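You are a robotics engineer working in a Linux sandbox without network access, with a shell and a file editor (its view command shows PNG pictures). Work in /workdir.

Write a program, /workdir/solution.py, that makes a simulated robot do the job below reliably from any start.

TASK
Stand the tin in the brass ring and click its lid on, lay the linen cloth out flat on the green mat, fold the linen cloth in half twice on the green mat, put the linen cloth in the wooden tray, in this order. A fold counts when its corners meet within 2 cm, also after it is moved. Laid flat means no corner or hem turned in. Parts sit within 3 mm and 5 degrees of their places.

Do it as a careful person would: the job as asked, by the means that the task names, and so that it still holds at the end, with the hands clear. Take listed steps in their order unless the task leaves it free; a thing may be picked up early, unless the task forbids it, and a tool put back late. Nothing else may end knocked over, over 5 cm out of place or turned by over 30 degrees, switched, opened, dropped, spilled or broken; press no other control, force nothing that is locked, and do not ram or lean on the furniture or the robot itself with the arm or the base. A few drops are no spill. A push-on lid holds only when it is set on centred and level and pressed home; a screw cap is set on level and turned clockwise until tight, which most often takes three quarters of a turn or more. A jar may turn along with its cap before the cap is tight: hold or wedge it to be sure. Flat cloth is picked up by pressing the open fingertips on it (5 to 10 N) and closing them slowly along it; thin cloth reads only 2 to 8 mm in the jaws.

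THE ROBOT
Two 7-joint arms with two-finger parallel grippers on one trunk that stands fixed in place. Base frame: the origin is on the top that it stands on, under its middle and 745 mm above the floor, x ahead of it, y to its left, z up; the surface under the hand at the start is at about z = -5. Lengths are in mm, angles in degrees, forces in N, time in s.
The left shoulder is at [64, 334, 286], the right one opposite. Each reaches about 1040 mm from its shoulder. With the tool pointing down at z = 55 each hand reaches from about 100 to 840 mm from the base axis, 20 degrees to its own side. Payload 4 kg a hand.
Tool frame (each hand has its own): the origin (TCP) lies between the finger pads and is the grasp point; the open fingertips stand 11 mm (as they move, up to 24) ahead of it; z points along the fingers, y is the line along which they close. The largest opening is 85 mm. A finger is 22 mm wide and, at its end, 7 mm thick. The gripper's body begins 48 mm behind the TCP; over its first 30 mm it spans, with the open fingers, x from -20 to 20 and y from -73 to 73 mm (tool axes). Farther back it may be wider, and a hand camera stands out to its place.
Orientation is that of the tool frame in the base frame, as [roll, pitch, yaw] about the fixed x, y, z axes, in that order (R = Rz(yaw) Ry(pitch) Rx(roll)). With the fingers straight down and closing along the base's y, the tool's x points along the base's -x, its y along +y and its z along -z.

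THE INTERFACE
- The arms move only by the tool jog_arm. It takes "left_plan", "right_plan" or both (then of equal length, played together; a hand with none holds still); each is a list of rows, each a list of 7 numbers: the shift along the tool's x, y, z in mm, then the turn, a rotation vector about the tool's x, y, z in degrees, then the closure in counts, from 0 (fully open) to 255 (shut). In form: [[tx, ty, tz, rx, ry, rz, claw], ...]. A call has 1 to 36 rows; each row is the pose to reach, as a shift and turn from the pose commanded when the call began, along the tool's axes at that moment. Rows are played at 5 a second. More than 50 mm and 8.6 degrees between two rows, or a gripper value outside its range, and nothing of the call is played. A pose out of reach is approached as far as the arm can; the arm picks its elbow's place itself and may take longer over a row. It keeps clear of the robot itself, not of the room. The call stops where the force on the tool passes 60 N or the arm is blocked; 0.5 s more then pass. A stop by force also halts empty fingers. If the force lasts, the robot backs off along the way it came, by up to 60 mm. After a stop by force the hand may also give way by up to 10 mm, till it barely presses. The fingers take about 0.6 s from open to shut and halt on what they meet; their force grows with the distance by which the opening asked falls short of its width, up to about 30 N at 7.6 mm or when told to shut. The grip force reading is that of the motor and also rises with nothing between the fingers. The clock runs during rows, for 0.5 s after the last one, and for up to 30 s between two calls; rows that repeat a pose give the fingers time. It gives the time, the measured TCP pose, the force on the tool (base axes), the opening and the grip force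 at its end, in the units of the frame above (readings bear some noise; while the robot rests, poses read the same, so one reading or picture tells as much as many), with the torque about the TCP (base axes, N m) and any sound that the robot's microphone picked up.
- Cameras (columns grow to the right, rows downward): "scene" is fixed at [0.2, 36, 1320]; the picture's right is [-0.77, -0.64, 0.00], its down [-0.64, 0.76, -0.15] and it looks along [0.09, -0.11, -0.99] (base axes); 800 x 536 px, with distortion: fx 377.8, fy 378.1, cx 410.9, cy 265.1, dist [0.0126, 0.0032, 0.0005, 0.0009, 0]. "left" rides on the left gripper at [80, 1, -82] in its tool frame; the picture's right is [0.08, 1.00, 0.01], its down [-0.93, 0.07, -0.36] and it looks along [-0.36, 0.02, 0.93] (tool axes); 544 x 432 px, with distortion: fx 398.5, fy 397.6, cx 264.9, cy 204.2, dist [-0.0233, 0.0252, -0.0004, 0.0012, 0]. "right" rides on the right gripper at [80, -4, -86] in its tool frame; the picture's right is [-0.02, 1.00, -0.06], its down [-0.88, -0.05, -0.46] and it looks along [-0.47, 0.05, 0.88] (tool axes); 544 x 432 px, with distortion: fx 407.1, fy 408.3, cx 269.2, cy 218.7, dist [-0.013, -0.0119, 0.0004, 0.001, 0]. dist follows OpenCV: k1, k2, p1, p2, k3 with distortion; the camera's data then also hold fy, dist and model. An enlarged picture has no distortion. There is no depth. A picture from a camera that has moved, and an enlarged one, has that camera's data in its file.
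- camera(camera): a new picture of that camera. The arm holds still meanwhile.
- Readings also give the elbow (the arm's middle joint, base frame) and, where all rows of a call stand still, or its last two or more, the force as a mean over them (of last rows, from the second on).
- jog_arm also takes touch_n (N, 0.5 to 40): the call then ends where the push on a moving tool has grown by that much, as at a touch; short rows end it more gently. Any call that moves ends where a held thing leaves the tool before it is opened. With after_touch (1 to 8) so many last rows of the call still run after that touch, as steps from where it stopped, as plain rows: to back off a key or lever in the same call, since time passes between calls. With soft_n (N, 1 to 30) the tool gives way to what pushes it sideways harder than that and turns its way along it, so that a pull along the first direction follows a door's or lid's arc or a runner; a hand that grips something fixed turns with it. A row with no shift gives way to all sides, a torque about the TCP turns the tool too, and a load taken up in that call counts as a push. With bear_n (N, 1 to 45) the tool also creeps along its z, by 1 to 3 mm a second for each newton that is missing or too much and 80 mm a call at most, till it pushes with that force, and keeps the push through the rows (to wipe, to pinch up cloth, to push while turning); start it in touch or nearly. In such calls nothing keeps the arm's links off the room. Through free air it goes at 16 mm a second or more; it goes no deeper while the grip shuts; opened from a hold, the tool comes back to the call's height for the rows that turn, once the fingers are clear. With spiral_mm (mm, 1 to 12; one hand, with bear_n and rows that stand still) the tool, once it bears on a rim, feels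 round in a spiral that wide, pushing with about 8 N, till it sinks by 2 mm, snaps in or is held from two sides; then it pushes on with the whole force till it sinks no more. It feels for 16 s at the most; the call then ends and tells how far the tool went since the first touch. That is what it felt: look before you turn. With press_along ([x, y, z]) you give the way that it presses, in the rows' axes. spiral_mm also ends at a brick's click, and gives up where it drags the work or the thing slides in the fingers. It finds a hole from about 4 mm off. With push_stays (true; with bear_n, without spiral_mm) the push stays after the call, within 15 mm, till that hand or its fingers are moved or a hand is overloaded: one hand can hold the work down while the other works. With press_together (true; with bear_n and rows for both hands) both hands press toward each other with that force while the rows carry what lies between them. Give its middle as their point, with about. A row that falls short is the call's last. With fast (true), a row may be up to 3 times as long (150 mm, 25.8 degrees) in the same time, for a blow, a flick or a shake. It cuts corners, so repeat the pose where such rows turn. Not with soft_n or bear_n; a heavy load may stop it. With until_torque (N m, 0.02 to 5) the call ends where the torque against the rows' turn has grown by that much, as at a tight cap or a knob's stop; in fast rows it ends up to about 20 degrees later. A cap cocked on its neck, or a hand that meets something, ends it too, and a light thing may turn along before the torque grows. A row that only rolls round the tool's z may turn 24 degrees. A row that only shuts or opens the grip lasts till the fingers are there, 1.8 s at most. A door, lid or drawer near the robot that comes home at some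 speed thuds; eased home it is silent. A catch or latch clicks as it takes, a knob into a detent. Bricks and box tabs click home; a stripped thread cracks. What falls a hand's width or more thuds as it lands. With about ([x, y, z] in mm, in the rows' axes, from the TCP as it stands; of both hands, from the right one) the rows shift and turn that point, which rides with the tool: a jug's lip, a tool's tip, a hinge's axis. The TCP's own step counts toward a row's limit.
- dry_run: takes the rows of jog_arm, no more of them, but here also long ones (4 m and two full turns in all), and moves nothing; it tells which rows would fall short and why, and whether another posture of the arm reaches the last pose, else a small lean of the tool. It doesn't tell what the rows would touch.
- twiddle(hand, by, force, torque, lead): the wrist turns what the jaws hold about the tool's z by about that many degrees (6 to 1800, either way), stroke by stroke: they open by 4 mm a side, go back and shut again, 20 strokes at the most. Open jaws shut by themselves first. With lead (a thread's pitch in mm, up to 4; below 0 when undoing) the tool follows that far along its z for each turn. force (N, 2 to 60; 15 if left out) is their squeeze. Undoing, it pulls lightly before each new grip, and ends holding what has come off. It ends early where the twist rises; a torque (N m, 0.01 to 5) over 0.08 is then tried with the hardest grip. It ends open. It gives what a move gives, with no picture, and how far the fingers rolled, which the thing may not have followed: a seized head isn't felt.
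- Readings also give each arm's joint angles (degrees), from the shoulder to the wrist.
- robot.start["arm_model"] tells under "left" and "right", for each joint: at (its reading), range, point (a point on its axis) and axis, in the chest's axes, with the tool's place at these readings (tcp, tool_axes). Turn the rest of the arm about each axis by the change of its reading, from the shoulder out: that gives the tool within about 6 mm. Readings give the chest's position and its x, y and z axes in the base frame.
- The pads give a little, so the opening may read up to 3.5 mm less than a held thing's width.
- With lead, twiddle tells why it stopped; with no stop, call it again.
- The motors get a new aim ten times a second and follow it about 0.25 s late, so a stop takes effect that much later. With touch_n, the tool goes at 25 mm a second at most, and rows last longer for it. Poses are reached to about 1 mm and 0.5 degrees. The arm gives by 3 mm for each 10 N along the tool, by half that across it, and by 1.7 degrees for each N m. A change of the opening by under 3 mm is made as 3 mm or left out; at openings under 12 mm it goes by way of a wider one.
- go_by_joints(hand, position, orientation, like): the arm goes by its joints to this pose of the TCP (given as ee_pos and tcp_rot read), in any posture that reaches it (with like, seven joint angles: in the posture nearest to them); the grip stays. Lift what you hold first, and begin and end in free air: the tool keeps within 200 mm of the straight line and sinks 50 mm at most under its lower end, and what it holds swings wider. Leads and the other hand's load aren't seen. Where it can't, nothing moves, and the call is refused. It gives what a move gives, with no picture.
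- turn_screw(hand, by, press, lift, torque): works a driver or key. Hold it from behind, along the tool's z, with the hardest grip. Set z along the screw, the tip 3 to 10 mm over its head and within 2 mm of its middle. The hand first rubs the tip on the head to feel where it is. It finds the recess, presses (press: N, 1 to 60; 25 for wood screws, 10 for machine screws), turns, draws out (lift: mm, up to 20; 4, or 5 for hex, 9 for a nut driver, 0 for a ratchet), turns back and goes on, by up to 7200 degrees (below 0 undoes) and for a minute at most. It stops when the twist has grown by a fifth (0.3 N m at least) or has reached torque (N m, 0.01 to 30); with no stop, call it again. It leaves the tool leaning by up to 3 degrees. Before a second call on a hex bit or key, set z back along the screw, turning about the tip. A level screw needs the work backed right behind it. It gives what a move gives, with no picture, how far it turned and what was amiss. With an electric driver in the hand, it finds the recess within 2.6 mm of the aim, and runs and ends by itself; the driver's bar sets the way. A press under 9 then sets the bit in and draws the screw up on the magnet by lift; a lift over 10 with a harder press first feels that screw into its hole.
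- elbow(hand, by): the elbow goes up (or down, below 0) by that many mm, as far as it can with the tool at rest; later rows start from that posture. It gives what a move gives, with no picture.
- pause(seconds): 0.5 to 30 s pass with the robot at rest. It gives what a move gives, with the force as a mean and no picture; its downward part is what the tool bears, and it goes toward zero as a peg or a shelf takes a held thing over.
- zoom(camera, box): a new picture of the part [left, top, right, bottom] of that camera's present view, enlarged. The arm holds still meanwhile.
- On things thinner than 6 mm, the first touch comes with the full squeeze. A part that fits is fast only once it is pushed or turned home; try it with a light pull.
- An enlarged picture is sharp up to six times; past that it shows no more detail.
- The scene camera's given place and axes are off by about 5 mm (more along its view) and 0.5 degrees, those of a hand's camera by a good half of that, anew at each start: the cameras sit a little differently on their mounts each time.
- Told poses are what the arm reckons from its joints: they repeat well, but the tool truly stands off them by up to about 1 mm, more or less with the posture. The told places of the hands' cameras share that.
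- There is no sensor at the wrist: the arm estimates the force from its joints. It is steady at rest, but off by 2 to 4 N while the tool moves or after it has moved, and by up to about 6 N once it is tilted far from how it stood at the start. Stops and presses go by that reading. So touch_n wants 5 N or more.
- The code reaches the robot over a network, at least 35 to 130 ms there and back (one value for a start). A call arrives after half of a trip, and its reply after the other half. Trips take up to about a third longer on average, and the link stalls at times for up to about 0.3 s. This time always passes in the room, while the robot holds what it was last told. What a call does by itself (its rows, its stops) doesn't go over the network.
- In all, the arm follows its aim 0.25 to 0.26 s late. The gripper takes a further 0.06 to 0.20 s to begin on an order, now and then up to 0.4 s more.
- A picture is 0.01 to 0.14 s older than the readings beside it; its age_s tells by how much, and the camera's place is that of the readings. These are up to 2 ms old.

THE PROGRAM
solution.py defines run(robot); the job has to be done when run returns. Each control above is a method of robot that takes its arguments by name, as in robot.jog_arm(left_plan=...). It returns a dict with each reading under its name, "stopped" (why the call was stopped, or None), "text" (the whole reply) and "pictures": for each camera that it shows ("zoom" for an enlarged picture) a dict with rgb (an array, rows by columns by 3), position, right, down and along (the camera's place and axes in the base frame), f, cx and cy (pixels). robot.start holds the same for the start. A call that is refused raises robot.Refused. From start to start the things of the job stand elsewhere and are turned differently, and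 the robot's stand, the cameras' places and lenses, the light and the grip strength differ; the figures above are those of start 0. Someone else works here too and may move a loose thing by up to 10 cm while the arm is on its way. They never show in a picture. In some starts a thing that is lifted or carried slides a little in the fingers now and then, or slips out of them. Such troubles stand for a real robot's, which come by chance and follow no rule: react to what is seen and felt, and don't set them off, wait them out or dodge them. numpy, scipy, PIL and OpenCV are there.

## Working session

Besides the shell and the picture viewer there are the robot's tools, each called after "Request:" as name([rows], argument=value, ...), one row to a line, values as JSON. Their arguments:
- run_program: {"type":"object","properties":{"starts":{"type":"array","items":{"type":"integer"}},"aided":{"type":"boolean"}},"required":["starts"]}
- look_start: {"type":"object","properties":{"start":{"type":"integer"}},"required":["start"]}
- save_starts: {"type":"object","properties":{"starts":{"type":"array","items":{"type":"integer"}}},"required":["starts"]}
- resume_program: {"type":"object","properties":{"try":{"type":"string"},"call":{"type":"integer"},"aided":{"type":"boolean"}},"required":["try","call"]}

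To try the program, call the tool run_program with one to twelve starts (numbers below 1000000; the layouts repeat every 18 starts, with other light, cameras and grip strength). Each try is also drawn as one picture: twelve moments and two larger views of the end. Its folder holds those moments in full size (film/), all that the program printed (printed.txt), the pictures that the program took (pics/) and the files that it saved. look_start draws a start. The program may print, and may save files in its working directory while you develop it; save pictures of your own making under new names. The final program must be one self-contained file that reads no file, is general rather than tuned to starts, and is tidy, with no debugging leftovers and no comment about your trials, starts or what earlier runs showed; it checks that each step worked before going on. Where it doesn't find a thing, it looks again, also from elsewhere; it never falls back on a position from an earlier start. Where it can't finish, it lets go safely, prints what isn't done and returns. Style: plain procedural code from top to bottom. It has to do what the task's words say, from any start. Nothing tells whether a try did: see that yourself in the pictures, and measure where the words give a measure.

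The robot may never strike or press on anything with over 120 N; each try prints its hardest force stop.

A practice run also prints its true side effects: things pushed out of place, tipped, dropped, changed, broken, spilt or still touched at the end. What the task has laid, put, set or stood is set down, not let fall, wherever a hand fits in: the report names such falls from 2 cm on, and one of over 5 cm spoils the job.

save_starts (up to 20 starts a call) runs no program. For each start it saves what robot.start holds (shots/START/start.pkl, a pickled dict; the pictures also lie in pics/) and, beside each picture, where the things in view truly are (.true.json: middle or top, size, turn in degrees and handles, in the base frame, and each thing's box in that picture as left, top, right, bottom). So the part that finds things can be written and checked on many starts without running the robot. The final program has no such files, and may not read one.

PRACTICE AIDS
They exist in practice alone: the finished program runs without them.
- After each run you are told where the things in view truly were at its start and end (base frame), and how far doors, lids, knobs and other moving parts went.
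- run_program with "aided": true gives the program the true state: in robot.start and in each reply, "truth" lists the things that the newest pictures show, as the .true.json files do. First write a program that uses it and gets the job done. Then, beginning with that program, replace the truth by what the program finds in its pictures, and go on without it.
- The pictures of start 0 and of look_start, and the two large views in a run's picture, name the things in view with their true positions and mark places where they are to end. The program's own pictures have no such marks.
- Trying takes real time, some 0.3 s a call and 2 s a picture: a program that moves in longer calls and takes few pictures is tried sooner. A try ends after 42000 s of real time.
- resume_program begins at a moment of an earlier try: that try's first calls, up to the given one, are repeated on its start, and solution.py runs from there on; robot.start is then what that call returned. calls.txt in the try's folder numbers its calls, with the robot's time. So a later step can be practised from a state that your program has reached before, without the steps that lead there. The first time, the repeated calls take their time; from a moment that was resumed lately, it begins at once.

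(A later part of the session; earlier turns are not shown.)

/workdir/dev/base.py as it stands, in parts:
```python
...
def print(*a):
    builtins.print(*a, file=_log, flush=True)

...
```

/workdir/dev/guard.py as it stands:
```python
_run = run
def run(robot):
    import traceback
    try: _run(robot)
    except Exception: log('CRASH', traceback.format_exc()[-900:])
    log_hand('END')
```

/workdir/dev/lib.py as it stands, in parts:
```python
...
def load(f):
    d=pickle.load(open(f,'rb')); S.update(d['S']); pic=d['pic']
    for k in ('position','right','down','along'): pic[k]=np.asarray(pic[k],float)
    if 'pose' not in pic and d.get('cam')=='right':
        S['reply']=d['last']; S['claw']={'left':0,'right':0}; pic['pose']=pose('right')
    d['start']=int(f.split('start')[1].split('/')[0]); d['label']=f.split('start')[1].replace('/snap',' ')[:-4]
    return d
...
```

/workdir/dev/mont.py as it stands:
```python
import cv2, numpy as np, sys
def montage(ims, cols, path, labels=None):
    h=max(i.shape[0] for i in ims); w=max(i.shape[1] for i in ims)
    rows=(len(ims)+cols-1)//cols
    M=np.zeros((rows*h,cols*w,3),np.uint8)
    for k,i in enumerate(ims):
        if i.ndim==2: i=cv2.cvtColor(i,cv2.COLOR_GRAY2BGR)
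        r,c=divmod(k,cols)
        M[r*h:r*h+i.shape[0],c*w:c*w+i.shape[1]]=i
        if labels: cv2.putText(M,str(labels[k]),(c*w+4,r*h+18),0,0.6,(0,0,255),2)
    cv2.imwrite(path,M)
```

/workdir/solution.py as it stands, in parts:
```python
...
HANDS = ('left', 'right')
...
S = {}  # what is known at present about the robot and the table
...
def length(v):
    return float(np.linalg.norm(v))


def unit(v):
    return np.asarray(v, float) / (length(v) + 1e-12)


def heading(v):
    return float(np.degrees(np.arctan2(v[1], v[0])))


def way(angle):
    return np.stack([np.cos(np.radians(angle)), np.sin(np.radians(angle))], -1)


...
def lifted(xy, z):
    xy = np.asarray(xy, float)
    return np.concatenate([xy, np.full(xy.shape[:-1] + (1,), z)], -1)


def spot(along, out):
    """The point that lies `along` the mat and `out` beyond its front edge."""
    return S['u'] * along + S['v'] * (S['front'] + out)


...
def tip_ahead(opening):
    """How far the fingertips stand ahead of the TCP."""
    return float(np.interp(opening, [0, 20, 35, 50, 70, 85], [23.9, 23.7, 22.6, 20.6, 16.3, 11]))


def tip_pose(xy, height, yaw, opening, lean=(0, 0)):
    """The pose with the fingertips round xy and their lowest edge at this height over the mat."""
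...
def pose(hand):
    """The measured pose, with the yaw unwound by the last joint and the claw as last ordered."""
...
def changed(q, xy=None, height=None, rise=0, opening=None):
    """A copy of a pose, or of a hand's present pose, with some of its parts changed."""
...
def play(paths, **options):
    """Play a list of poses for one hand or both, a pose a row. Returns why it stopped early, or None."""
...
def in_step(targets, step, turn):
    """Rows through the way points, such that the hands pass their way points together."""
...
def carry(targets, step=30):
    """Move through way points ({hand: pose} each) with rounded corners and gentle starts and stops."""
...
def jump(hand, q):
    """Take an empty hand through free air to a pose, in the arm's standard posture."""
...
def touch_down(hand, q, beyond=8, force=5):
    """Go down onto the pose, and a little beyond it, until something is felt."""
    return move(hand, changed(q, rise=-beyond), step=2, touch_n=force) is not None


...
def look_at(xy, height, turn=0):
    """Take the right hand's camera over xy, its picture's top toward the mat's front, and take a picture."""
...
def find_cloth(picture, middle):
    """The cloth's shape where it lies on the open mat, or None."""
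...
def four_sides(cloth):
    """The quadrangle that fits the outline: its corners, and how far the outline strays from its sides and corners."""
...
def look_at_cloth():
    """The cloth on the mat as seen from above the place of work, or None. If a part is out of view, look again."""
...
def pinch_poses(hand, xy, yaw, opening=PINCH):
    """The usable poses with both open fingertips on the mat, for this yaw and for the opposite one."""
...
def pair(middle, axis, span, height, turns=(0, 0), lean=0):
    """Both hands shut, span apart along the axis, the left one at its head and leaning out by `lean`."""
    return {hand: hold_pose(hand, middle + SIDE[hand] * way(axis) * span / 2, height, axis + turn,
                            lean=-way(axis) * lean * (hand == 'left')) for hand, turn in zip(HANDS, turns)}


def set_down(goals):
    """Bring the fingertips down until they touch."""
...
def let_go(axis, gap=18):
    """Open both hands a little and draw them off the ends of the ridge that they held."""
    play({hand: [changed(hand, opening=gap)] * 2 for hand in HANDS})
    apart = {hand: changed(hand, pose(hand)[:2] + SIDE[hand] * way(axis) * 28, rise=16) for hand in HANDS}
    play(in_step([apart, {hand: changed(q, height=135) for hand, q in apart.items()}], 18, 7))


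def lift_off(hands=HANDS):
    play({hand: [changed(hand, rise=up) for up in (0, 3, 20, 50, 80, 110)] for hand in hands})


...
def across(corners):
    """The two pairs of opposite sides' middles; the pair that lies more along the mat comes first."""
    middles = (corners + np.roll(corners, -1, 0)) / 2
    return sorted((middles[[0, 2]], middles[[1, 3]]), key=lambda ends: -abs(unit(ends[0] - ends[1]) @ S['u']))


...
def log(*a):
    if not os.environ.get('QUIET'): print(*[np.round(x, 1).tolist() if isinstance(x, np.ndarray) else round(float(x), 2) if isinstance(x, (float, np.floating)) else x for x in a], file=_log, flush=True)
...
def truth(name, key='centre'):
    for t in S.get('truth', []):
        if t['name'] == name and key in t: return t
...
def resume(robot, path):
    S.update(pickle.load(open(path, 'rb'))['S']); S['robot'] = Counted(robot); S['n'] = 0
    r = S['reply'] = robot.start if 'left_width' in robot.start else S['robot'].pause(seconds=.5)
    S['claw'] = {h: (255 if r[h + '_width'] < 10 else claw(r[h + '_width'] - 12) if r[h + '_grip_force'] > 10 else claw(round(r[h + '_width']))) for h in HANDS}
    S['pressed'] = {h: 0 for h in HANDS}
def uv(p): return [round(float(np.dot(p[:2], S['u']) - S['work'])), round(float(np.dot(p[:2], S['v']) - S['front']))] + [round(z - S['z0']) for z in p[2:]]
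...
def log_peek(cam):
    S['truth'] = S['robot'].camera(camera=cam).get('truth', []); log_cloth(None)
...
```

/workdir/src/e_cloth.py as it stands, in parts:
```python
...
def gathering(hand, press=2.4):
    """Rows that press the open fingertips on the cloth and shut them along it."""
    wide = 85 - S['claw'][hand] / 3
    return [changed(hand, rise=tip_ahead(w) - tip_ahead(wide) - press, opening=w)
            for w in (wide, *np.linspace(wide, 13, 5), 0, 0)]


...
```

```bash
cd /workdir && for s in 41 39 36 42; do echo == $s; grep -n -B12 -A12 FOLD1 runs/026_start$s/log.txt | grep -E "snap|FOLD|CLOTH|pinch" | cut -c1-230; done; cat dev/x3.py; cat dev/show.py; tail -5 runs/026_start41/calls.txt | cut -c1-250
```

```text
== 41
132-  snap 31 cloth call 199 t 463.8
133-CLOTH 0.98 top 6 [[173, -19, 0], [-158, -18, 1], [-165, -354, 0], [166, -356, 4]]
137-pinch l t 493.1 rt 856 call 207 [216.3, -52.2, 18.3, 130.9, 0.3, -0.4, 255.0] F [0.4, -0.2, 3.8] w 2.3 6.7 J [68, 40, 0, 114, 0, 26, -19]
138-pinch r t 493.1 rt 856 call 207 [420.9, -289.5, 18.2, 130.6, 0.3, -0.0, 255.0] F [-2.3, -1.1, 4.0] w 2.3 5.2 J [7, 37, 1, 123, -1, 20, -54]
139:FOLD1 turn 12
140-  snap 32 cloth call 217 t 520.0
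141-CLOTH 0.51 top 7 [[196, -103, 1], [-131, -35, 2], [-137, -34, 0], [191, -104, 0]]
144-pinch r t 538.0 rt 950 call 222 [293.4, -199.9, 18.5, 52.0, -1.3, -2.3, 255.0] F [-0.3, -1.9, 4.8] w 1.9 37.7 J [35, 33, 6, 138, -9, 12, -149]
145-CLOTH 0.47 top 40 [[187, -119, 1], [-127, -53, 2], [-134, -53, 0], [182, -118, 0]]
148-CLOTH 0.46 top 40 [[176, -106, 0], [-112, -46, 1], [-132, -52, 0], [179, -116, 0]]
149-FOLD2
150-  snap 33 cloth call 240 t 592.6
151-CLOTH 0.29 top 21 [[112, -46, 0], [117, -49, 2], [35, 4, 0], [25, 2, 0]]
== 39
133-  snap 31 cloth call 196 t 448.0
134-  snap 32 cloth call 198 t 449.4
135-CLOTH 1.0 top 5 [[172, -21, 0], [-158, -17, 0], [-167, -350, 0], [167, -358, 1]]
139-pinch l t 478.5 rt 864 call 206 [221.3, 87.7, 21.2, 144.9, 0.2, -0.2, 255.0] F [-0.2, -0.7, 5.0] w 2.0 26.3 J [56, 33, 0, 136, 0, 11, -21]
140-pinch r t 478.5 rt 864 call 206 [477.4, -89.5, 21.4, 145.1, 0.0, 0.0, 255.0] F [-2.4, 0.9, 3.4] w 2.5 10.6 J [30, 45, 1, 99, -2, 36, -63]
141:FOLD1 turn 15
142-  snap 33 cloth call 216 t 506.6
143-CLOTH 0.51 top 6 [[199, -118, 1], [-122, -34, 1], [-125, -38, 0], [196, -118, 0]]
146-pinch r t 533.4 rt 984 call 221 [329.6, -39.2, 21.2, 70.1, -0.2, 0.2, 255.0] F [-0.7, 1.0, 1.3] w 3.2 3.1 J [48, 38, 2, 116, -3, 25, -154]
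147-CLOTH 0.48 top 39 [[192, -133, 1], [-120, -57, 1], [-124, -61, 0], [189, -132, 0]]
150-CLOTH 0.45 top 39 [[184, -122, 1], [-103, -50, 1], [-108, -54, 0], [184, -125, 0]]
151-FOLD2
152-  snap 34 cloth call 239 t 587.5
153-CLOTH 0.32 top 25 [[124, -48, 0], [117, -47, 1], [2, 12, 2], [-14, 17, 0]]
== 36
133-pinch l t 470.2 rt 789 call 191 [343.1, 127.5, 20.2, 50.5, 0.1, -0.1, 255.0] F [-0.1, -1.0, 5.7] w 2.0 36.9 J [34, 36, -2, 125, 3, 19, 91]
134-pinch r t 470.2 rt 789 call 191 [142.9, -108.7, 21.5, 230.4, -3.7, -4.5, 255.0] F [0.4, -1.7, 9.9] w 2.0 37.8 J [65, 32, -3, 140, 0, 13, -16]
137-  snap 31 cloth call 205 t 508.9
138-  snap 32 cloth call 207 t 510.4
139-CLOTH 0.98 top 12 [[-168, -21, -1], [163, -22, 12], [167, -352, -1], [-166, -354, -1]]
143-pinch l t 544.3 rt 955 call 215 [224.7, 20.3, 20.2, 139.5, 0.2, -0.4, 255.0] F [-1.4, 0.3, 6.9] w 2.0 37.7 J [61, 36, -1, 125, 2, 19, -23]
144-pinch r t 544.3 rt 955 call 215 [463.6, -182.7, 20.9, 139.3, 0.1, 0.0, 255.0] F [0.0, -0.9, 4.0] w 2.3 8.5 J [21, 41, 1, 110, -1, 29, -60]
145:FOLD1 turn 12
146-  snap 33 cloth call 225 t 572.0
147-CLOTH 0.51 top 12 [[-134, -33, 1], [190, -104, 11], [197, -106, -1], [-133, -34, -1]]
150-pinch r t 589.7 rt 1044 call 230 [319.6, -110.6, 20.9, 61.2, 0.0, -0.0, 255.0] F [0.5, 0.3, 4.2] w 2.0 37.9 J [42, 35, 3, 127, -6, 18, -153]
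151-CLOTH 0.47 top 39 [[-132, -57, 1], [181, -121, 12], [187, -123, -1], [-131, -56, -1]]
154-CLOTH 0.45 top 39 [[-117, -49, 1], [169, -104, 12], [176, -104, -1], [-120, -50, -1]]
155-FOLD2
156-  snap 34 cloth call 248 t 636.7
157-CLOTH 0.3 top 21 [[122, -48, 0], [113, -47, -1], [-8, 5, 5], [35, 6, 4]]
== 42
151-  snap 37 cloth call 230 t 550.6
152-  snap 38 cloth call 232 t 552.0
153-CLOTH 0.98 top 8 [[-162, -360, 5], [-166, -26, 0], [165, -22, 1], [160, -357, 0]]
157-pinch l t 590.2 rt 1033 call 240 [222.9, 56.7, 17.1, 142.0, 0.1, -0.2, 255.0] F [-1.7, -0.8, 4.5] w 2.0 12.8 J [58, 35, -1, 131, 3, 14, -24]
158-pinch r t 590.2 rt 1033 call 240 [467.7, -133.0, 17.4, 142.5, 0.3, 0.0, 255.0] F [0.5, -0.8, 2.6] w 2.4 5.6 J [26, 43, 1, 105, -1, 32, -62]
159:FOLD1 turn 15
160-  snap 39 cloth call 250 t 617.3
161-CLOTH 0.5 top 9 [[-126, -31, 0], [-121, -32, 2], [200, -119, 3], [194, -118, 2]]
164-pinch r t 634.6 rt 1120 call 255 [323.2, -69.2, 17.6, 66.0, 0.4, 0.4, 255.0] F [-0.6, 0.4, 3.6] w 6.0 24.4 J [47, 37, 3, 122, -5, 21, -154]
165-CLOTH 0.46 top 41 [[-124, -48, 0], [-115, -52, 2], [190, -135, 4], [190, -135, 3]]
168-CLOTH 0.46 top 41 [[-124, -48, 0], [-89, -43, 0], [190, -135, 4], [190, -136, 3]]
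169-FOLD2
170-  snap 40 cloth call 273 t 705.8
171-CLOTH 0.33 top 28 [[-74, 11, 0], [124, -62, 0], [115, -41, 3], [-58, 15, 0]]
def hem(rear):
    P = np.array(truth('linen cloth')['own_corners'])[:, :2]
    P = P[np.argsort(P @ S['v'])]; P = P[:2] if rear else P[2:]
    D, A = P[np.argsort(P @ S['u'])]
    e = unit(A - D); f = way(heading(e) - 90) * (1 if rear else -1)
    return A - e * 13 + f * 33, D + e * 13 + f * 33, heading(e)
def ungather(direction, slide, press=1.5):
    for hand in HANDS: touch_down(hand, changed(hand, height=tip_ahead(0)))
    log_hand('touched')
    rows = {}
    for hand in HANDS:
        q = pose(hand)
        rows[hand] = [changed(q, q[:2] + direction * (w / 2 + s), rise=tip_ahead(w) - tip_ahead(0) - press, opening=w) for w, s in [(0, 0), (13, 0), (20, 0), (28, 0), (35, 0), (42, 0)] + [(42, s) for s in np.arange(6, slide + 1, 6)]]
    play(rows); log_hand('opened'); log_peek('right')
    play({hand: [changed(hand, rise=up) for up in (0, 3, 20, 50, 80, 110)] for hand in HANDS})
def M1(variant):
    U = heading(S['u']); l, r, axis = hem(True)
    pinch({h: min(pinch_poses(h, p, axis), key=lambda q: abs(q[3] - axis)) for h, p in zip(HANDS, (l, r))})
    turns = [pose(h)[3] - axis for h in HANDS]
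    span = length(l - r) - 2; m = (l + r) / 2
    P = lambda out, height: pair(spot(S['work'], out), U, span, height, turns)
    carry([pair(m, axis, span, 40, turns), P(-180, 320), P(80, 320), P(80, 70)], 38)
    carry([P(-280, 55), P(-292, 25), P(-290, 8)], 25)
    log_peek('right')
    if variant == 0: ungather(-S['v'], 0)
    else: let_go(U, 36)
    look_at_cloth()
def run(robot):
    fake_state(robot, 14)
    look_at_cloth()
    M1(0); M1(1)
import sys, glob, os, cv2
sys.path.insert(0,'/workdir/dev')
from mont import montage
def rundir(a):
    ds=sorted(glob.glob('/workdir/runs/*'))
    return ds[-1] if a=='last' else [d for d in ds if os.path.basename(d).startswith('%03d'%int(a))][0]
if __name__=='__main__':
    d=rundir(sys.argv[1]); pat=sys.argv[2] if len(sys.argv)>2 else '*'
    lo=int(sys.argv[3]) if len(sys.argv)>3 else 1; hi=int(sys.argv[4]) if len(sys.argv)>4 else 99999
    W=int(sys.argv[5]) if len(sys.argv)>5 else 400
    fs=[f for f in sorted(glob.glob(d+'/pics/*_%s.png'%pat)) if lo<=int(os.path.basename(f).split('_')[0])<=hi]
    ims=[cv2.imread(f) for f in fs]
    ims=[i[:, (i.shape[1]-int(i.shape[0]*1.25))//2:(i.shape[1]+int(i.shape[0]*1.25))//2] if i.shape[1]>1.3*i.shape[0] else i for i in ims]
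    ims=[cv2.resize(i,(W,int(i.shape[0]*W/i.shape[1])),interpolation=cv2.INTER_AREA) for i in ims]
    montage(ims,min(len(ims),1600//W),'/workdir/out/m1.png',[os.path.basename(f)[:-4] for f in fs]); print(d,len(fs))
236 584.8 s go_by_joints
237 586.1 s jog_arm
238 591.4 s go_by_joints
239 592.6 s jog_arm
240 592.7 s camera
```

```bash
cd /workdir && grep -n "def \|bear_n" dev/cl2.py | head -40; grep -n "pinch\|bear" dev/e1[0-6].py | cut -c1-200 | head -50
```

```text
1:def best_pose(h, g, yaw, w):
4:def set_down(goals):
10:def pinch(goals, n=6, press=1.8):
19:def slide(pts, to, press=1.0):
28:def tent(pl, pr, w, height, v0, v1, z1, slack=4):
dev/e10.py:9:    pinch(both(c, 0, 46, 136))
dev/e15.py:19:    pinch(both(c, ang(e), 0, span, 42), n=4, press=2.5); span -= 2
```

```bash
cd /workdir && cat > dev/x4.py <<'EOF'
def brief(tag, h):
    r = S['reply']; log(tag, 't', r['clock'], 'z %.1f' % (pose(h)[2] - S['z0']), 'Fz', r[h + '_ft_force'][2], 'w', r[h + '_width'], 'g', r[h + '_grip_force'])
def trial(h, xy, yaw, wide, mode, n=5, press=2.4, force=8):
    q = min(pinch_poses(h, xy, yaw, wide), key=lambda q: abs(q[3] - yaw))
    set_down({h: q}); log('---', uv(xy), wide, mode, n, press, force); brief('down', h)
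    rows = [changed(h, rise=tip_ahead(w) - tip_ahead(wide) - press, opening=w) for w in (wide, *np.linspace(wide, 13, n), 0, 0)]
    if mode == 'rows': play({h: rows})
    if mode == 'split':
        play({h: rows[:-2]}); brief('half', h); play({h: rows[-1:]})
    if mode == 'bear':
        q = pose(h)
        play({h: [changed(q, rise=tip_ahead(w) - tip_ahead(wide), opening=w) for w in (wide, wide, wide, *np.linspace(wide, 13, n), 0, 0)]}, bear_n=force)
    brief('shut', h)
    play({h: [changed(h, rise=up) for up in (5, 15, 30, 40)]}); brief('up', h)
    log_peek(h)
    play({h: [changed(rows[-1], rise=up) for up in (25, 10, 4)] + rows[::-1]}); lift_off([h])
def run(robot):
    resume(robot, '/workdir/runs/026_start39/snap33.pkl')
    def hem():
        log_peek('scene')
        P = np.array(truth('linen cloth')['own_corners'])[:, :2]; P = P[np.argsort(P @ S['u'])]
        a, b = P[:2].mean(0), P[2:].mean(0); e = unit(b - a)
        return (a + b) / 2, e, way(heading(e) - 90)
    m, e, f = hem(); trial('left', m - f * 13, heading(f), 85, 'bear', 20)
    m, e, f = hem(); trial('left', m + e * 90 - f * 13, heading(f), 50, 'split', 5, press=8)
    m, e, f = hem(); trial('left', m - e * 90 - f * 2, heading(f), 42, 'split', 5)
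    m, e, f = hem(); trial('left', m - e * 130 - f * 16, heading(e), 42, 'split', 5)
    m, e, f = hem(); trial('left', m + e * 150 - f * 22, heading(e), 55, 'bear', 8)
    look_at_cloth()
EOF
cat src/*.py dev/x4.py dev/guard.py > solution.py
```

```text
(no output)
```

Request:
resume_program(try="026_start39", call=216, aided=true)

```text
start 39: the program ran to its end; ended at 612 s after 56 calls; force stops 0; side effects: none; picture: runs/027_start39/film.png
truly, at the start (base frame, mm): wooden tray middle [683.0, -161.0, 8.0], turned 149.0 degrees; wax tin middle [672.0, -189.0, 17.0], turned 149.0 degrees; tin lid middle [604.0, -136.0, 8.0], turned 149.0 degrees; linen cloth middle [493.0, -361.0, 17.0], its own corners [[508.0, -340.0, -4.0], [500.0, -236.0, 10.0], [395.0, -400.0, -4.0], [558.0, -458.0, -4.0]], 27% lying open; green mat top [123.0, -26.0, -4.0], turned 145.0 degrees; wooden tray top [650.0, -141.0, 2.0], turned 149.0 degrees; wooden reglet middle [724.0, -490.0, 5.0], turned 164.0 degrees; letter i block middle [726.0, -385.0, 7.0], turned 137.0 degrees; spring quoin middle [674.0, -645.0, 13.0], turned 141.0 degrees
truly, at the end (base frame, mm): wooden tray middle [683.0, -161.0, 8.0], turned 149.0 degrees; wax tin middle [765.0, -234.0, 17.0], turned 149.0 degrees; tin lid middle [765.0, -234.0, 29.0], turned 148.0 degrees; linen cloth middle [363.0, 59.0, -2.0], its own corners [[255.0, 181.0, -4.0], [527.0, 67.0, -4.0], [530.0, 45.0, -4.0], [255.0, 180.0, -4.0]], 46% lying open; green mat top [123.0, -26.0, -4.0], turned 145.0 degrees; wooden tray top [650.0, -141.0, 2.0], turned 149.0 degrees
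```

```bash
cd /workdir && cut -c1-200 runs/027_start39/log.txt; ls runs/027_start39/pics | tail -30 | tr '\n' ' '; python3 dev/show.py 27 left 1 999 400
```

```text
CLOTH 0.51 top 6 [[199, -118, 1], [-122, -34, 1], [-125, -38, 0], [196, -118, 0]]
--- [34, -90] 85 bear 20 2.4 8
down t 513.3 z 12.9 Fz 1.0 w 85.2 g 0.4
shut t 523.7 z 25.8 Fz 8.2 w 4.8 g 5.8
up t 525.2 z 62.2 Fz -1.4 w 3.5 g 3.1
CLOTH 0.42 top 66 [[143, -57, 0], [-68, -21, 0], [-91, -28, 0], [151, -70, 0]]
CLOTH 0.49 top 16 [[181, -83, 0], [-113, -31, 1], [-123, -36, 0], [170, -80, 0]]
--- [116, -85] 50 split 5 8 8
down t 540.4 z 23.2 Fz 1.3 w 50.5 g 0.1
half t 542.8 z 26.1 Fz 19.0 w 13.5 g 3.2
shut t 544.1 z 26.1 Fz 17.7 w 6.5 g 8.7
up t 545.5 z 65.7 Fz -0.4 w 2.5 g 26.8
CLOTH 0.44 top 57 [[138, -70, 0], [-91, -26, 0], [-111, -33, 0], [177, -79, 0]]
   ! 551.0 {'stopped': 'stopped in row 5 (left hand): the held thing left the tool; the commanded pose is now the measured one'}
CLOTH 0.47 top 22 [[177, -74, 1], [-91, -26, 0], [-111, -33, 0], [179, -80, 0]]
--- [-50, -40] 42 split 5 2.4 8
down t 558.7 z 24.2 Fz 0.8 w 42.5 g 0.0
half t 561.2 z 26.1 Fz 5.3 w 11.5 g 0.8
shut t 562.5 z 25.7 Fz 3.3 w 2.5 g 6.0
up t 563.9 z 64.8 Fz -0.9 w 2.5 g 5.2
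CLOTH 0.47 top 54 [[176, -71, 1], [-46, -37, 9], [-111, -32, 0], [178, -76, 0]]
CLOTH 0.48 top 22 [[176, -71, 1], [-95, -26, 1], [-112, -31, 0], [178, -76, 0]]
--- [-94, -47] 42 split 5 2.4 8
down t 577.9 z 24.2 Fz 2.1 w 41.5 g 0.1
half t 580.4 z 26.2 Fz 4.8 w 12.0 g 0.8
shut t 581.7 z 26.2 Fz 4.6 w 2.8 g 3.3
up t 583.1 z 66.8 Fz -1.1 w 2.0 g 26.2
CLOTH 0.46 top 54 [[176, -71, 1], [-99, -44, 41], [-112, -34, 0], [178, -76, 0]]
CLOTH 0.47 top 21 [[176, -71, 1], [-101, -31, 0], [-117, -47, 0], [178, -76, 0]]
--- [180, -96] 55 bear 8 2.4 8
down t 596.4 z 21.6 Fz 2.0 w 55.5 g 0.3
shut t 600.2 z 25.9 Fz 8.9 w 2.0 g 26.5
up t 601.5 z 62.9 Fz -0.5 w 2.0 g 26.9
CLOTH 0.44 top 60 [[172, -95, 43], [-102, -30, 0], [-117, -46, 0], [174, -95, 38]]
  snap 1 cloth call 56 t 611.8
CLOTH 0.46 top 17 [[186, -94, 0], [-102, -30, 0], [-117, -46, 0], [185, -94, 0]]
   seen [162.0, 333.0, 172.0, 295.0] wavy 11.2 blunt 9.4 hidden 0 [[185, -80], [175, -241], [-154, -191], [-105, -25]]
END l t 611.8 rt 1057 call 56 [450.2, 400.1, 231.1, 151.7, -0.0, -0.2, 0.0] F [-0.8, -1.4, -0.1] w 85.2 0.1 J [-9, 16, 2, 102, -1, 62, 40]
END r t 611.8 rt 1057 call 56 [315.8, -40.9, 466.0, 234.9, 8.5, 17.1, 0.0] F [0.5, -1.1, -0.8] w 85.2 0.1 J [40, -3, -3, 83, -7, 82, 12]
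258_right.json 258_right.png 259_scene.json 259_scene.png 265_left.json 265_left.png 268_scene.json 268_scene.png 277_left.json 277_left.png 280_scene.json 280_scene.png 289_left.json 289_left.png 292_scene.json 292_scene.png 299_left.json 299_left.png 302_scene.json 302_scene.png 309_left.json 309_left.png 314_right.json 314_right.png /workdir/runs/027_start39 5
```

View /workdir/out/m1.png

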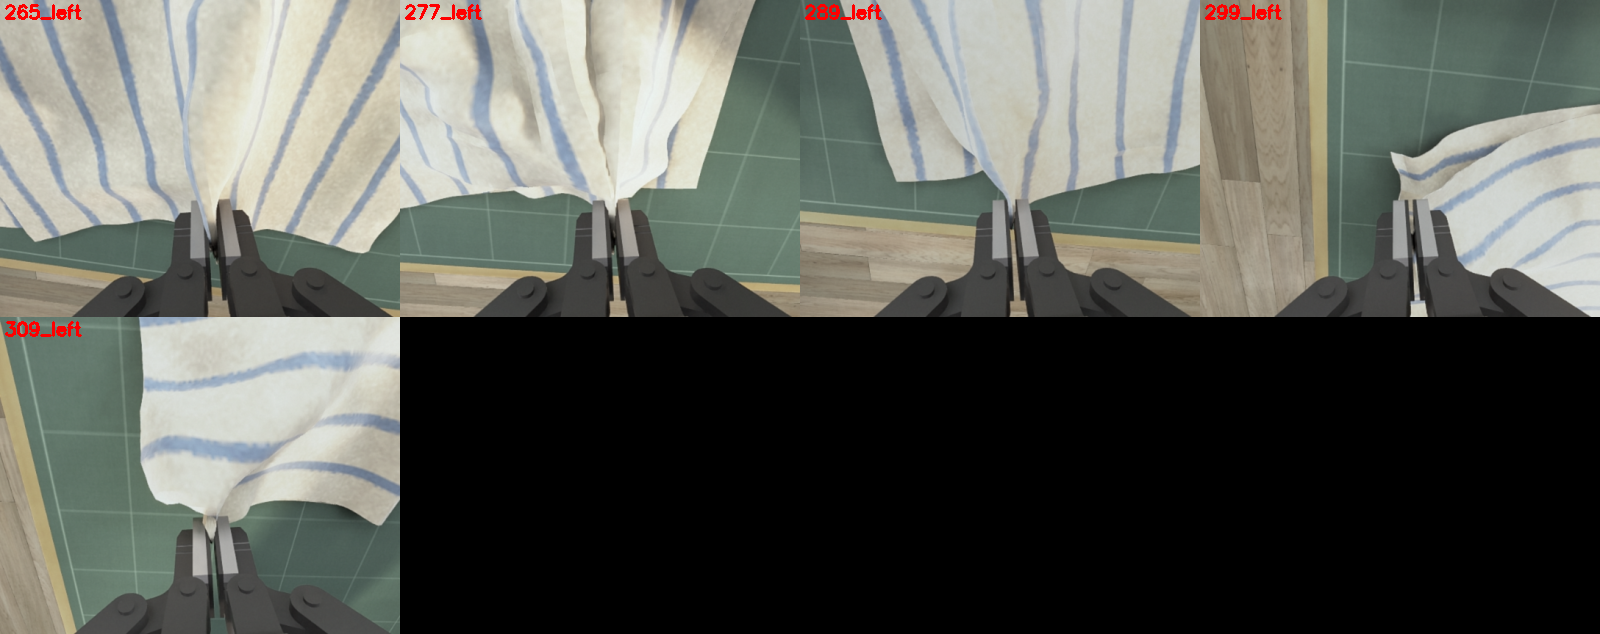

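```bash
cd /workdir && cat > dev/x5.py <<'EOF'
def brief(tag, h):
    r = S['reply']; log(tag, 't', r['clock'], 'z %.1f' % (pose(h)[2] - S['z0']), 'Fz', r[h + '_ft_force'][2], 'w', r[h + '_width'], 'g', r[h + '_grip_force'])
def state(tag, h, m, e, f, cam='scene'):
    S['truth'] = S['robot'].camera(camera=cam).get('truth', [])
    t = truth('linen cloth'); P = np.array(t['own_corners'])[:, :2] - m
    r = S['reply']; log(tag, 'Fz', r[h + '_ft_force'][2], 'w', r[h + '_width'], 'g', r[h + '_grip_force'], 'top', round(t['top_z'] - S['z0']), (P @ np.array([e, f]).T).round().astype(int).tolist())
def run(robot):
    resume(robot, '/workdir/runs/026_start39/snap33.pkl')
    P = np.array(truth('linen cloth')['own_corners'])[:, :2]; P = P[np.argsort(P @ S['u'])]
    a, b = P[:2].mean(0), P[2:].mean(0); e = unit(b - a); m = (a + b) / 2; f = way(heading(e) - 90); h = 'left'
    jump('right', tip_pose(m - f * 190, 60, heading(f), 85, f * 25))
    set_down({h: tip_pose(m - f * 14, 0, heading(f), 85, -f * 10)})
    base = pose(h); state('down', h, m, e, f)
    for w0, w1 in ((85, 75), (75, 65), (65, 55), (55, 45), (45, 35), (35, 25), (25, 13)):
        play({h: [changed(base, rise=tip_ahead(w) - tip_ahead(85) - 3, opening=w) for w in np.linspace(w0, w1, 4)]})
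        state('at %d' % w1, h, m, e, f, 'left')
    play({h: [changed(base, rise=tip_ahead(0) - tip_ahead(85) - 3, opening=0)] * 2}); state('shut', h, m, e, f, 'left')
EOF
cat src/*.py dev/x5.py dev/guard.py > solution.py
```

```text
(no output)
```

Request:
resume_program(try="026_start39", call=216, aided=true)

```text
start 39: the program ran to its end; ended at 535 s after 21 calls; force stops 0; side effects: linen is still touched; picture: runs/028_start39/film.png
truly, at the start (base frame, mm): wooden tray middle [683.0, -161.0, 8.0], turned 149.0 degrees; wax tin middle [672.0, -189.0, 17.0], turned 149.0 degrees; tin lid middle [604.0, -136.0, 8.0], turned 149.0 degrees; linen cloth middle [493.0, -361.0, 17.0], its own corners [[508.0, -340.0, -4.0], [500.0, -236.0, 10.0], [395.0, -400.0, -4.0], [558.0, -458.0, -4.0]], 27% lying open; green mat top [123.0, -26.0, -4.0], turned 145.0 degrees; wooden tray top [650.0, -141.0, 2.0], turned 149.0 degrees; wooden reglet middle [724.0, -490.0, 5.0], turned 164.0 degrees; letter i block middle [726.0, -385.0, 7.0], turned 137.0 degrees; spring quoin middle [674.0, -645.0, 13.0], turned 141.0 degrees
truly, at the end (base frame, mm): wooden tray middle [683.0, -161.0, 8.0], turned 149.0 degrees; wax tin middle [765.0, -234.0, 17.0], turned 149.0 degrees; tin lid middle [765.0, -234.0, 29.0], turned 148.0 degrees; linen cloth middle [363.0, 52.0, -2.0], its own corners [[287.0, 185.0, -4.0], [510.0, 93.0, -3.0], [513.0, 88.0, -4.0], [272.0, 179.0, -4.0]], 44% lying open; green mat top [123.0, -26.0, -4.0], turned 145.0 degrees; wooden tray top [650.0, -141.0, 2.0], turned 149.0 degrees
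```

```bash
cd /workdir && cut -c1-200 runs/028_start39/log.txt
```

```text
down Fz 1.3 w 85.2 g 0.3 top 6 [[167, 1], [-164, 2], [-167, -2], [164, -1]]
at 75 Fz 6.7 w 75.5 g 3.6 top 5 [[162, 5], [-160, 4], [-163, 0], [160, 2]]
at 65 Fz 7.4 w 66.0 g 3.1 top 16 [[157, 8], [-155, 7], [-159, 3], [155, 5]]
at 55 Fz 7.9 w 54.8 g 2.2 top 19 [[151, 11], [-149, 11], [-153, 7], [149, 10]]
at 45 Fz 8.4 w 45.2 g 1.8 top 18 [[147, 13], [-142, 15], [-146, 11], [146, 12]]
at 35 Fz 6.8 w 35.2 g 1.5 top 18 [[137, 21], [-136, 19], [-140, 15], [142, 13]]
at 25 Fz 7.0 w 25.5 g 2.2 top 20 [[127, 30], [-132, 22], [-136, 18], [136, 21]]
at 13 Fz 8.9 w 14.5 g 6.3 top 23 [[120, 36], [-122, 30], [-126, 26], [132, 25]]
shut Fz 8.2 w 12.5 g 25.1 top 23 [[119, 36], [-122, 30], [-126, 26], [131, 25]]
END l t 534.4 rt 64 call 21 [380.7, 97.4, 23.0, 68.9, -3.9, -9.3, 255.0] F [-0.4, -0.3, 8.2] w 12.5 25.1 J [24, 39, -6, 118, -16, 23, 97]
END r t 534.4 rt 64 call 21 [316.3, -73.1, 70.6, 69.4, 8.9, 23.3, 0.0] F [-1.8, 2.4, -1.3] w 85.2 0.2 J [34, 27, 2, 142, -122, 18, -22]
```

```bash
cd /workdir && python3 dev/show.py 28 left 1 999 400
```

```text
/workdir/runs/028_start39 8
```

View /workdir/out/m1.png

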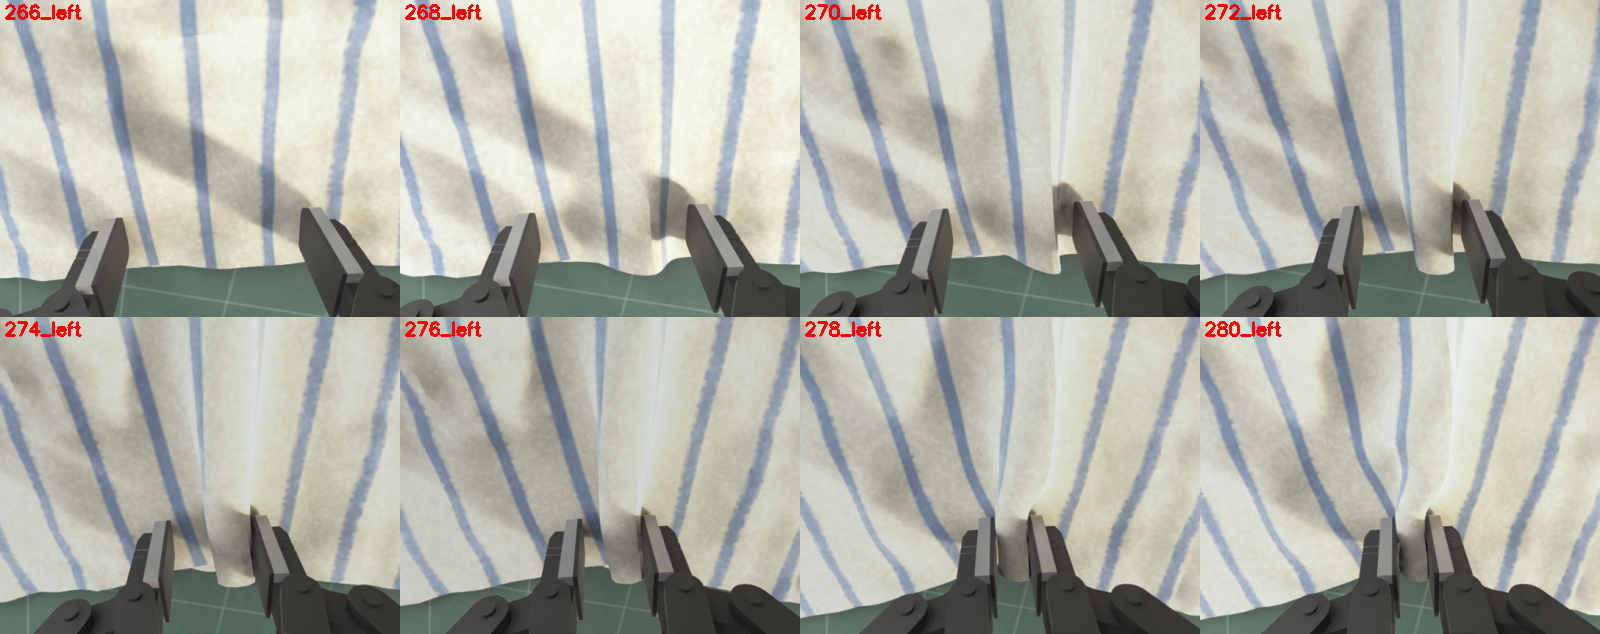

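```bash
cd /workdir && cat > dev/x6.py <<'EOF'
def state(tag, cam='left'):
    S['truth'] = S['robot'].camera(camera=cam).get('truth', [])
    t = truth('linen cloth'); P = np.array(t['own_corners']) - lifted(S['m'], S['z0']); P[:, :2] = P[:, :2] @ S['ef'].T
    r = S['reply']; log(tag, [(r[h + '_width'], r[h + '_grip_force']) for h in HANDS], 'top', round(t['top_z'] - S['z0']), P.round().astype(int).tolist(), 'GAP %.0f' % np.linalg.norm(P[:, None] - P, axis=-1).max())
def gather(hand, until, press=2.6, step=5):
    wide = 85 - S['claw'][hand] / 3
    return [changed(hand, rise=tip_ahead(w) - tip_ahead(wide) - (press if w >= until else -1.5), opening=w) for w in (wide, *np.arange(wide, 12, -step), 0, 0)]
def fold2(corners, W, until, raise_first, WR=None, untilR=0):
    crease, hems = sorted(across(corners)[1], key=lambda xy: xy @ S['v'])
    axis, square, half = heading(hems - crease), heading(S['u']), S['side'] / 2
    S['m'], S['ef'] = hems, way(np.array([axis + 90, axis]))
    crease, hems = crease + way(axis) * 9, hems - way(axis) * 22
    middle, span = (crease + hems) / 2, length(hems - crease)
    lean = 14
    left = tip_pose(hems, 0, axis, W, -way(axis) * lean); right = tip_pose(crease, 0, axis, WR or W)
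    jump('right', changed(right, height=135)); jump('left', changed(left, left[:2] + way(axis) * 60, height=135))
    play(in_step([{'left': changed(left, rise=up), 'right': changed(right, rise=up)} for up in (45, 20, 8)], 25, 7))
    touch_down('right', right); touch_down('left', left)
    state('down')
    if raise_first:
        rows = gather('left', until)
        play({'right': gather('right', untilR), 'left': rows[:1]})
        play({'right': [changed('right', pose('right')[:2] + way(axis) * up ** 2 / 250, rise=up) for up in np.linspace(3, raise_first, 4)]})
        state('raised')
        play({'left': rows[:5]}); state('half'); play({'left': rows[5:]})
    else:
        rows = {'left': gather('left', until), 'right': gather('right', untilR)}
        play({h: r[:6] for h, r in rows.items()}); state('half'); play({h: r[6:] for h, r in rows.items()})
    state('shut')
    outside = spot(S['work'] + 40, 85)
    carry([pair(middle, axis, span, 30, lean=lean), pair(middle, axis, span, half - 5, lean=lean)], 16)
    state('hung')
    carry([pair(middle + (outside - middle) * t, axis + (square - axis) * t, span, half - 5, lean=lean)
           for t in np.linspace(0, 1, 9)] + [pair(outside, square, span, 25, lean=lean)], 20)
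    carry([pair(spot(S['work'] + 40, out), square, span, height, lean=lean) for out, height in ((-100, 14), (-half - 25, 8))], 20)
    state('laid')
    let_go(square)
    look_at(spot(S['work'] + 40, -110), 330); state('end', 'scene')
def run(robot):
    resume(robot, STATE)
    c = four_sides(find_cloth(pickle.load(open(STATE, 'rb'))['pic'], spot(S['work'], -175)))[0]
    fold2(c, *ARGS)
EOF
cat > dev/b.sh <<'EOF'
#!/bin/sh
# usage: b.sh xN state args
cd /workdir; (cat src/*.py; echo "STATE='/workdir/runs/$2.pkl'; ARGS=($3,)"; cat dev/$1.py dev/guard.py) > solution.py
EOF
sh dev/b.sh x6 026_start39/snap33 "70,35,0,70,35"
```

```text
(no output)
```

Request:
resume_program(try="028_start39", call=216, aided=true)

```text
start 39: the program ran to its end; ended at 576 s after 23 calls; force stops 0; side effects: none; picture: runs/029_start39/film.png
truly, at the start (base frame, mm): wooden tray middle [683.0, -161.0, 8.0], turned 149.0 degrees; wax tin middle [672.0, -189.0, 17.0], turned 149.0 degrees; tin lid middle [604.0, -136.0, 8.0], turned 149.0 degrees; linen cloth middle [493.0, -361.0, 17.0], its own corners [[508.0, -340.0, -4.0], [500.0, -236.0, 10.0], [395.0, -400.0, -4.0], [558.0, -458.0, -4.0]], 27% lying open; green mat top [123.0, -26.0, -4.0], turned 145.0 degrees; wooden tray top [650.0, -141.0, 2.0], turned 149.0 degrees; wooden reglet middle [724.0, -490.0, 5.0], turned 164.0 degrees; letter i block middle [726.0, -385.0, 7.0], turned 137.0 degrees; spring quoin middle [674.0, -645.0, 13.0], turned 141.0 degrees
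truly, at the end (base frame, mm): wooden tray middle [683.0, -161.0, 8.0], turned 149.0 degrees; wax tin middle [765.0, -234.0, 17.0], turned 149.0 degrees; tin lid middle [765.0, -234.0, 29.0], turned 148.0 degrees; linen cloth middle [368.0, 66.0, 0.0], its own corners [[319.0, 172.0, -4.0], [348.0, 174.0, -4.0], [480.0, 138.0, -4.0], [438.0, 159.0, -4.0]], 30% lying open; green mat top [123.0, -26.0, -4.0], turned 145.0 degrees; wooden tray top [650.0, -141.0, 2.0], turned 149.0 degrees
```

```bash
cd /workdir && cut -c1-200 runs/029_start39/log.txt; sh dev/b.sh x6 026_start39/snap33 "75,35,25,42,0"
```

```text
down [(70.5, 0.8), (70.5, 0.4)] top 6 [[164, 0, 1], [-167, -4, 1], [-170, -9, 0], [162, -2, 0]] GAP 334
half [(50.0, 2.1), (49.2, 1.3)] top 16 [[154, 1, 1], [-159, -6, 1], [-162, -11, 0], [152, 0, 0]] GAP 316
shut [(12.5, 25.3), (6.5, 5.4)] top 24 [[138, -3, 1], [-142, -16, 1], [-146, -22, 0], [139, -7, 0]] GAP 285
hung [(12.5, 25.1), (6.5, 5.5)] top 182 [[0, -14, 30], [-20, -29, 15], [-26, -65, 0], [61, -94, 0]] GAP 105
laid [(12.5, 26.0), (6.5, 5.8)] top 25 [[82, 33, 0], [55, 45, 0], [-81, 56, 0], [-35, 60, 0]] GAP 165
   refused right [329.0, 48.0, 224.0, 235.0, 8.0, 17.0, 0.0] it found no way there; nothing moved
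  snap 1 cloth call 22 t 575.5
end [(18.5, 0.1), (84.0, 0.0)] top 21 [[82, 33, 0], [55, 45, 0], [-81, 56, 0], [-35, 61, 0]] GAP 165
END l t 575.5 rt 205 call 23 [227.4, 73.9, 135.6, 144.2, 12.9, -7.8, 201.0] F [-9.3, 1.0, 1.5] w 18.5 0.1 J [33, 13, -37, 138, -139, -26, 111]
END r t 575.5 rt 205 call 23 [334.2, 47.0, 223.9, 233.9, 8.2, 16.7, 0.0] F [8.0, 0.1, -3.8] w 84.0 0.0 J [17, 21, -45, 108, 20, 40, -17]
```

Request:
resume_program(try="028_start39", call=216, aided=true)

```text
start 39: the program ran to its end; ended at 572 s after 26 calls; force stops 0; side effects: none; picture: runs/030_start39/film.png
truly, at the start (base frame, mm): wooden tray middle [683.0, -161.0, 8.0], turned 149.0 degrees; wax tin middle [672.0, -189.0, 17.0], turned 149.0 degrees; tin lid middle [604.0, -136.0, 8.0], turned 149.0 degrees; linen cloth middle [493.0, -361.0, 17.0], its own corners [[508.0, -340.0, -4.0], [500.0, -236.0, 10.0], [395.0, -400.0, -4.0], [558.0, -458.0, -4.0]], 27% lying open; green mat top [123.0, -26.0, -4.0], turned 145.0 degrees; wooden tray top [650.0, -141.0, 2.0], turned 149.0 degrees; wooden reglet middle [724.0, -490.0, 5.0], turned 164.0 degrees; letter i block middle [726.0, -385.0, 7.0], turned 137.0 degrees; spring quoin middle [674.0, -645.0, 13.0], turned 141.0 degrees
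truly, at the end (base frame, mm): wooden tray middle [683.0, -161.0, 8.0], turned 149.0 degrees; wax tin middle [765.0, -234.0, 17.0], turned 149.0 degrees; tin lid middle [765.0, -234.0, 29.0], turned 148.0 degrees; linen cloth middle [330.0, 75.0, -2.0], its own corners [[293.0, 177.0, -4.0], [306.0, 181.0, -1.0], [314.0, 183.0, -3.0], [298.0, 175.0, -2.0]], 26% lying open; green mat top [123.0, -26.0, -4.0], turned 145.0 degrees; wooden tray top [650.0, -141.0, 2.0], turned 149.0 degrees
```

```bash
cd /workdir && cut -c1-200 runs/030_start39/log.txt; cat > dev/sh2.py <<'EOF'
import sys, glob, os, cv2
sys.path.insert(0,'/workdir/dev')
from mont import montage
# usage: sh2.py '029*,030*' cams first W
fs=[]
for pat in sys.argv[1].split(','):
    for d in sorted(glob.glob('/workdir/runs/'+pat)):
        g=[f for f in sorted(glob.glob(d+'/pics/*.png'), key=lambda f:int(os.path.basename(f).split('_')[0])) if f[:-4].split('_')[-1] in sys.argv[2].split(',')]
        lo=int(sys.argv[3]); fs+=g[lo:] if lo<0 else [f for f in g if int(os.path.basename(f).split('_')[0])>=lo]
W=int(sys.argv[4]) if len(sys.argv)>4 else 266
ims=[cv2.imread(f) for f in fs]
ims=[i[:, (i.shape[1]-int(i.shape[0]*1.25))//2:(i.shape[1]+int(i.shape[0]*1.25))//2] if i.shape[1]>1.3*i.shape[0] else i for i in ims]
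ims=[cv2.resize(i,(W,int(i.shape[0]*W/i.shape[1])),interpolation=cv2.INTER_AREA) for i in ims]
montage(ims,min(len(ims),1600//W),'/workdir/out/m1.png',[f.split('/')[3][:3]+':'+os.path.basename(f)[:-4] for f in fs]); print(len(fs))
EOF
python3 dev/sh2.py '029*,030*' left,right 259 228
```

```text
down [(75.5, 0.2), (42.0, 0.3)] top 6 [[164, 0, 1], [-167, -4, 1], [-170, -9, 0], [162, -2, 0]] GAP 334
raised [(76.0, 1.4), (2.5, 18.4)] top 41 [[163, -15, 1], [-163, -22, 1], [-165, -27, 0], [161, -16, 0]] GAP 328
half [(59.2, 2.1), (2.5, 18.3)] top 41 [[158, -13, 1], [-158, -21, 1], [-161, -26, 0], [156, -14, 0]] GAP 320
shut [(2.8, 26.9), (2.5, 18.1)] top 41 [[134, 5, 1], [-131, -1, 1], [-144, -10, 0], [135, 1, 0]] GAP 279
hung [(2.8, 26.6), (2.5, 18.4)] top 196 [[13, 7, 35], [3, 8, 37], [9, -1, 21], [9, -3, 31]] GAP 19
laid [(3.2, 27.2), (2.5, 18.4)] top 40 [[106, 28, 0], [96, 36, 3], [89, 42, 1], [102, 29, 2]] GAP 22
   refused right [329.0, 48.0, 224.0, 235.0, 8.0, 17.0, 0.0] it found no way there; nothing moved
  snap 1 cloth call 25 t 571.4
end [(18.5, 0.0), (84.5, 0.0)] top 17 [[108, 29, 0], [97, 37, 3], [90, 41, 1], [102, 29, 2]] GAP 22
END l t 571.4 rt 218 call 26 [228.6, 73.9, 135.0, 144.6, 12.9, -7.7, 201.0] F [-9.4, -0.2, 0.0] w 18.5 0.0 J [30, 14, -40, 138, -136, -26, 108]
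END r t 571.4 rt 218 call 26 [335.2, 46.9, 224.7, 234.0, 8.1, 16.8, 0.0] F [7.3, 1.4, -3.1] w 84.5 0.0 J [18, 20, -43, 108, 18, 40, -15]
15
```

View /workdir/out/m1.png

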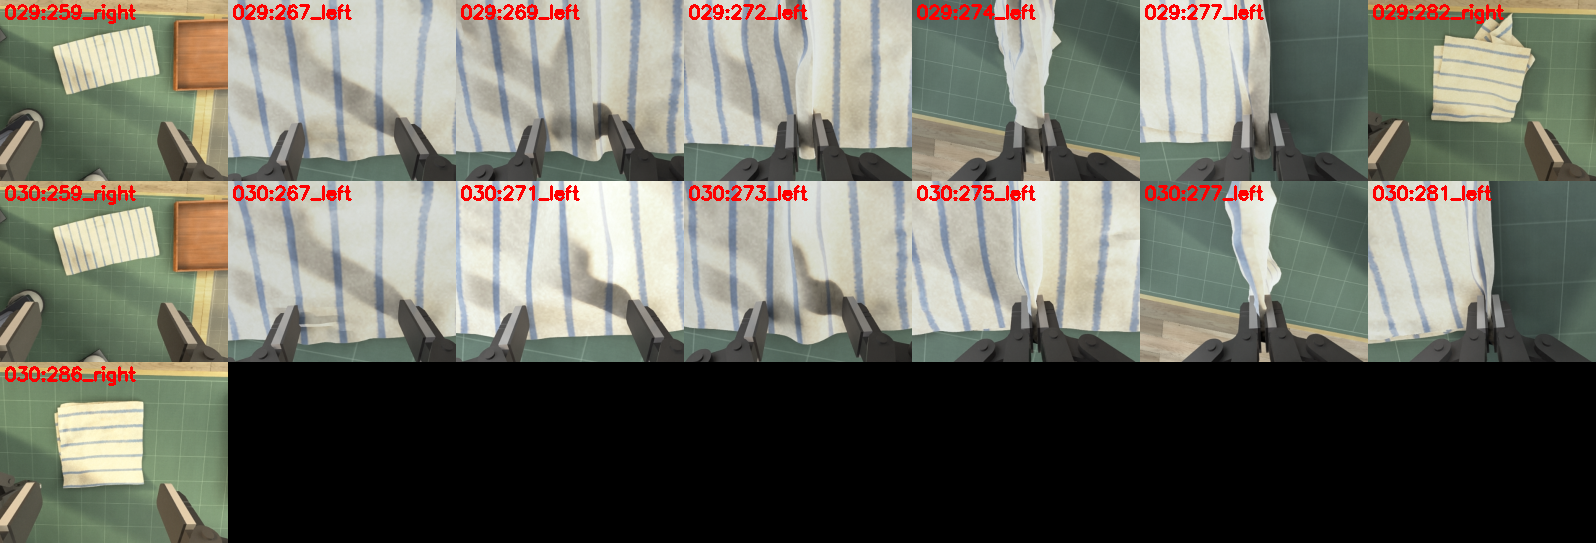

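```bash
cd /workdir && cat > dev/x7.py <<'EOF'
def state(tag, cam='left'):
    S['truth'] = S['robot'].camera(camera=cam).get('truth', [])
    t = truth('linen cloth'); P = np.array(t['own_corners']) - lifted(S['m'], S['z0']); P[:, :2] = P[:, :2] @ S['ef'].T
    r = S['reply']; log(tag, r['left_ft_force'][2], r['left_width'], r['left_grip_force'], 'top', round(t['top_z'] - S['z0']), P[:, :2].round().astype(int).tolist())
def run(robot):
    resume(robot, STATE)
    corners = four_sides(find_cloth(pickle.load(open(STATE, 'rb'))['pic'], spot(S['work'], -175)))[0]
    crease, hems = sorted(across(corners)[1], key=lambda xy: xy @ S['v'])
    axis = heading(hems - crease); S['m'], S['ef'] = hems, way(np.array([axis + 90, axis]))
    crease, hems = crease + way(axis) * 9, hems - way(axis) * 22
    W = 85
    left = tip_pose(hems, 0, axis, W, -way(axis) * 14); right = tip_pose(crease, 0, axis, 42)
    jump('right', changed(right, height=135)); jump('left', changed(left, left[:2] + way(axis) * 60, height=135))
    play(in_step([{'left': changed(left, rise=up), 'right': changed(right, rise=up)} for up in (45, 20, 8)], 25, 7))
    touch_down('right', right); touch_down('left', left); base = pose('left')
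    row = lambda w, up: changed(base, rise=tip_ahead(w) - tip_ahead(W) + up, opening=w)
    play({'right': gathering('right'), 'left': [row(W, -2.6)]})
    play({'right': [changed('right', pose('right')[:2] + way(axis) * up ** 2 / 250, rise=up) for up in np.linspace(3, ARGS[0], 4)]})
    state('raised')
    for steps in ARGS[1:]:
        play({'left': [row(*s) for s in steps]}); state(str(steps[-1]))
EOF
sh dev/b.sh x7 026_start39/snap33 "25,[(80,-2.6),(75,-2.6),(70,-2.6),(65,-2.6),(60,-2.6),(55,-2.6)],[(55,6),(85,6),(85,6),(85,0),(85,-2.6)],[(80,-2.6),(75,-2.6),(70,-2.6)],[(65,-2.6),(60,-2.6)],[(60,6),(40,6),(30,6)],[(20,6),(13,6)],[(0,6),(0,6)]"
```

```text
(no output)
```

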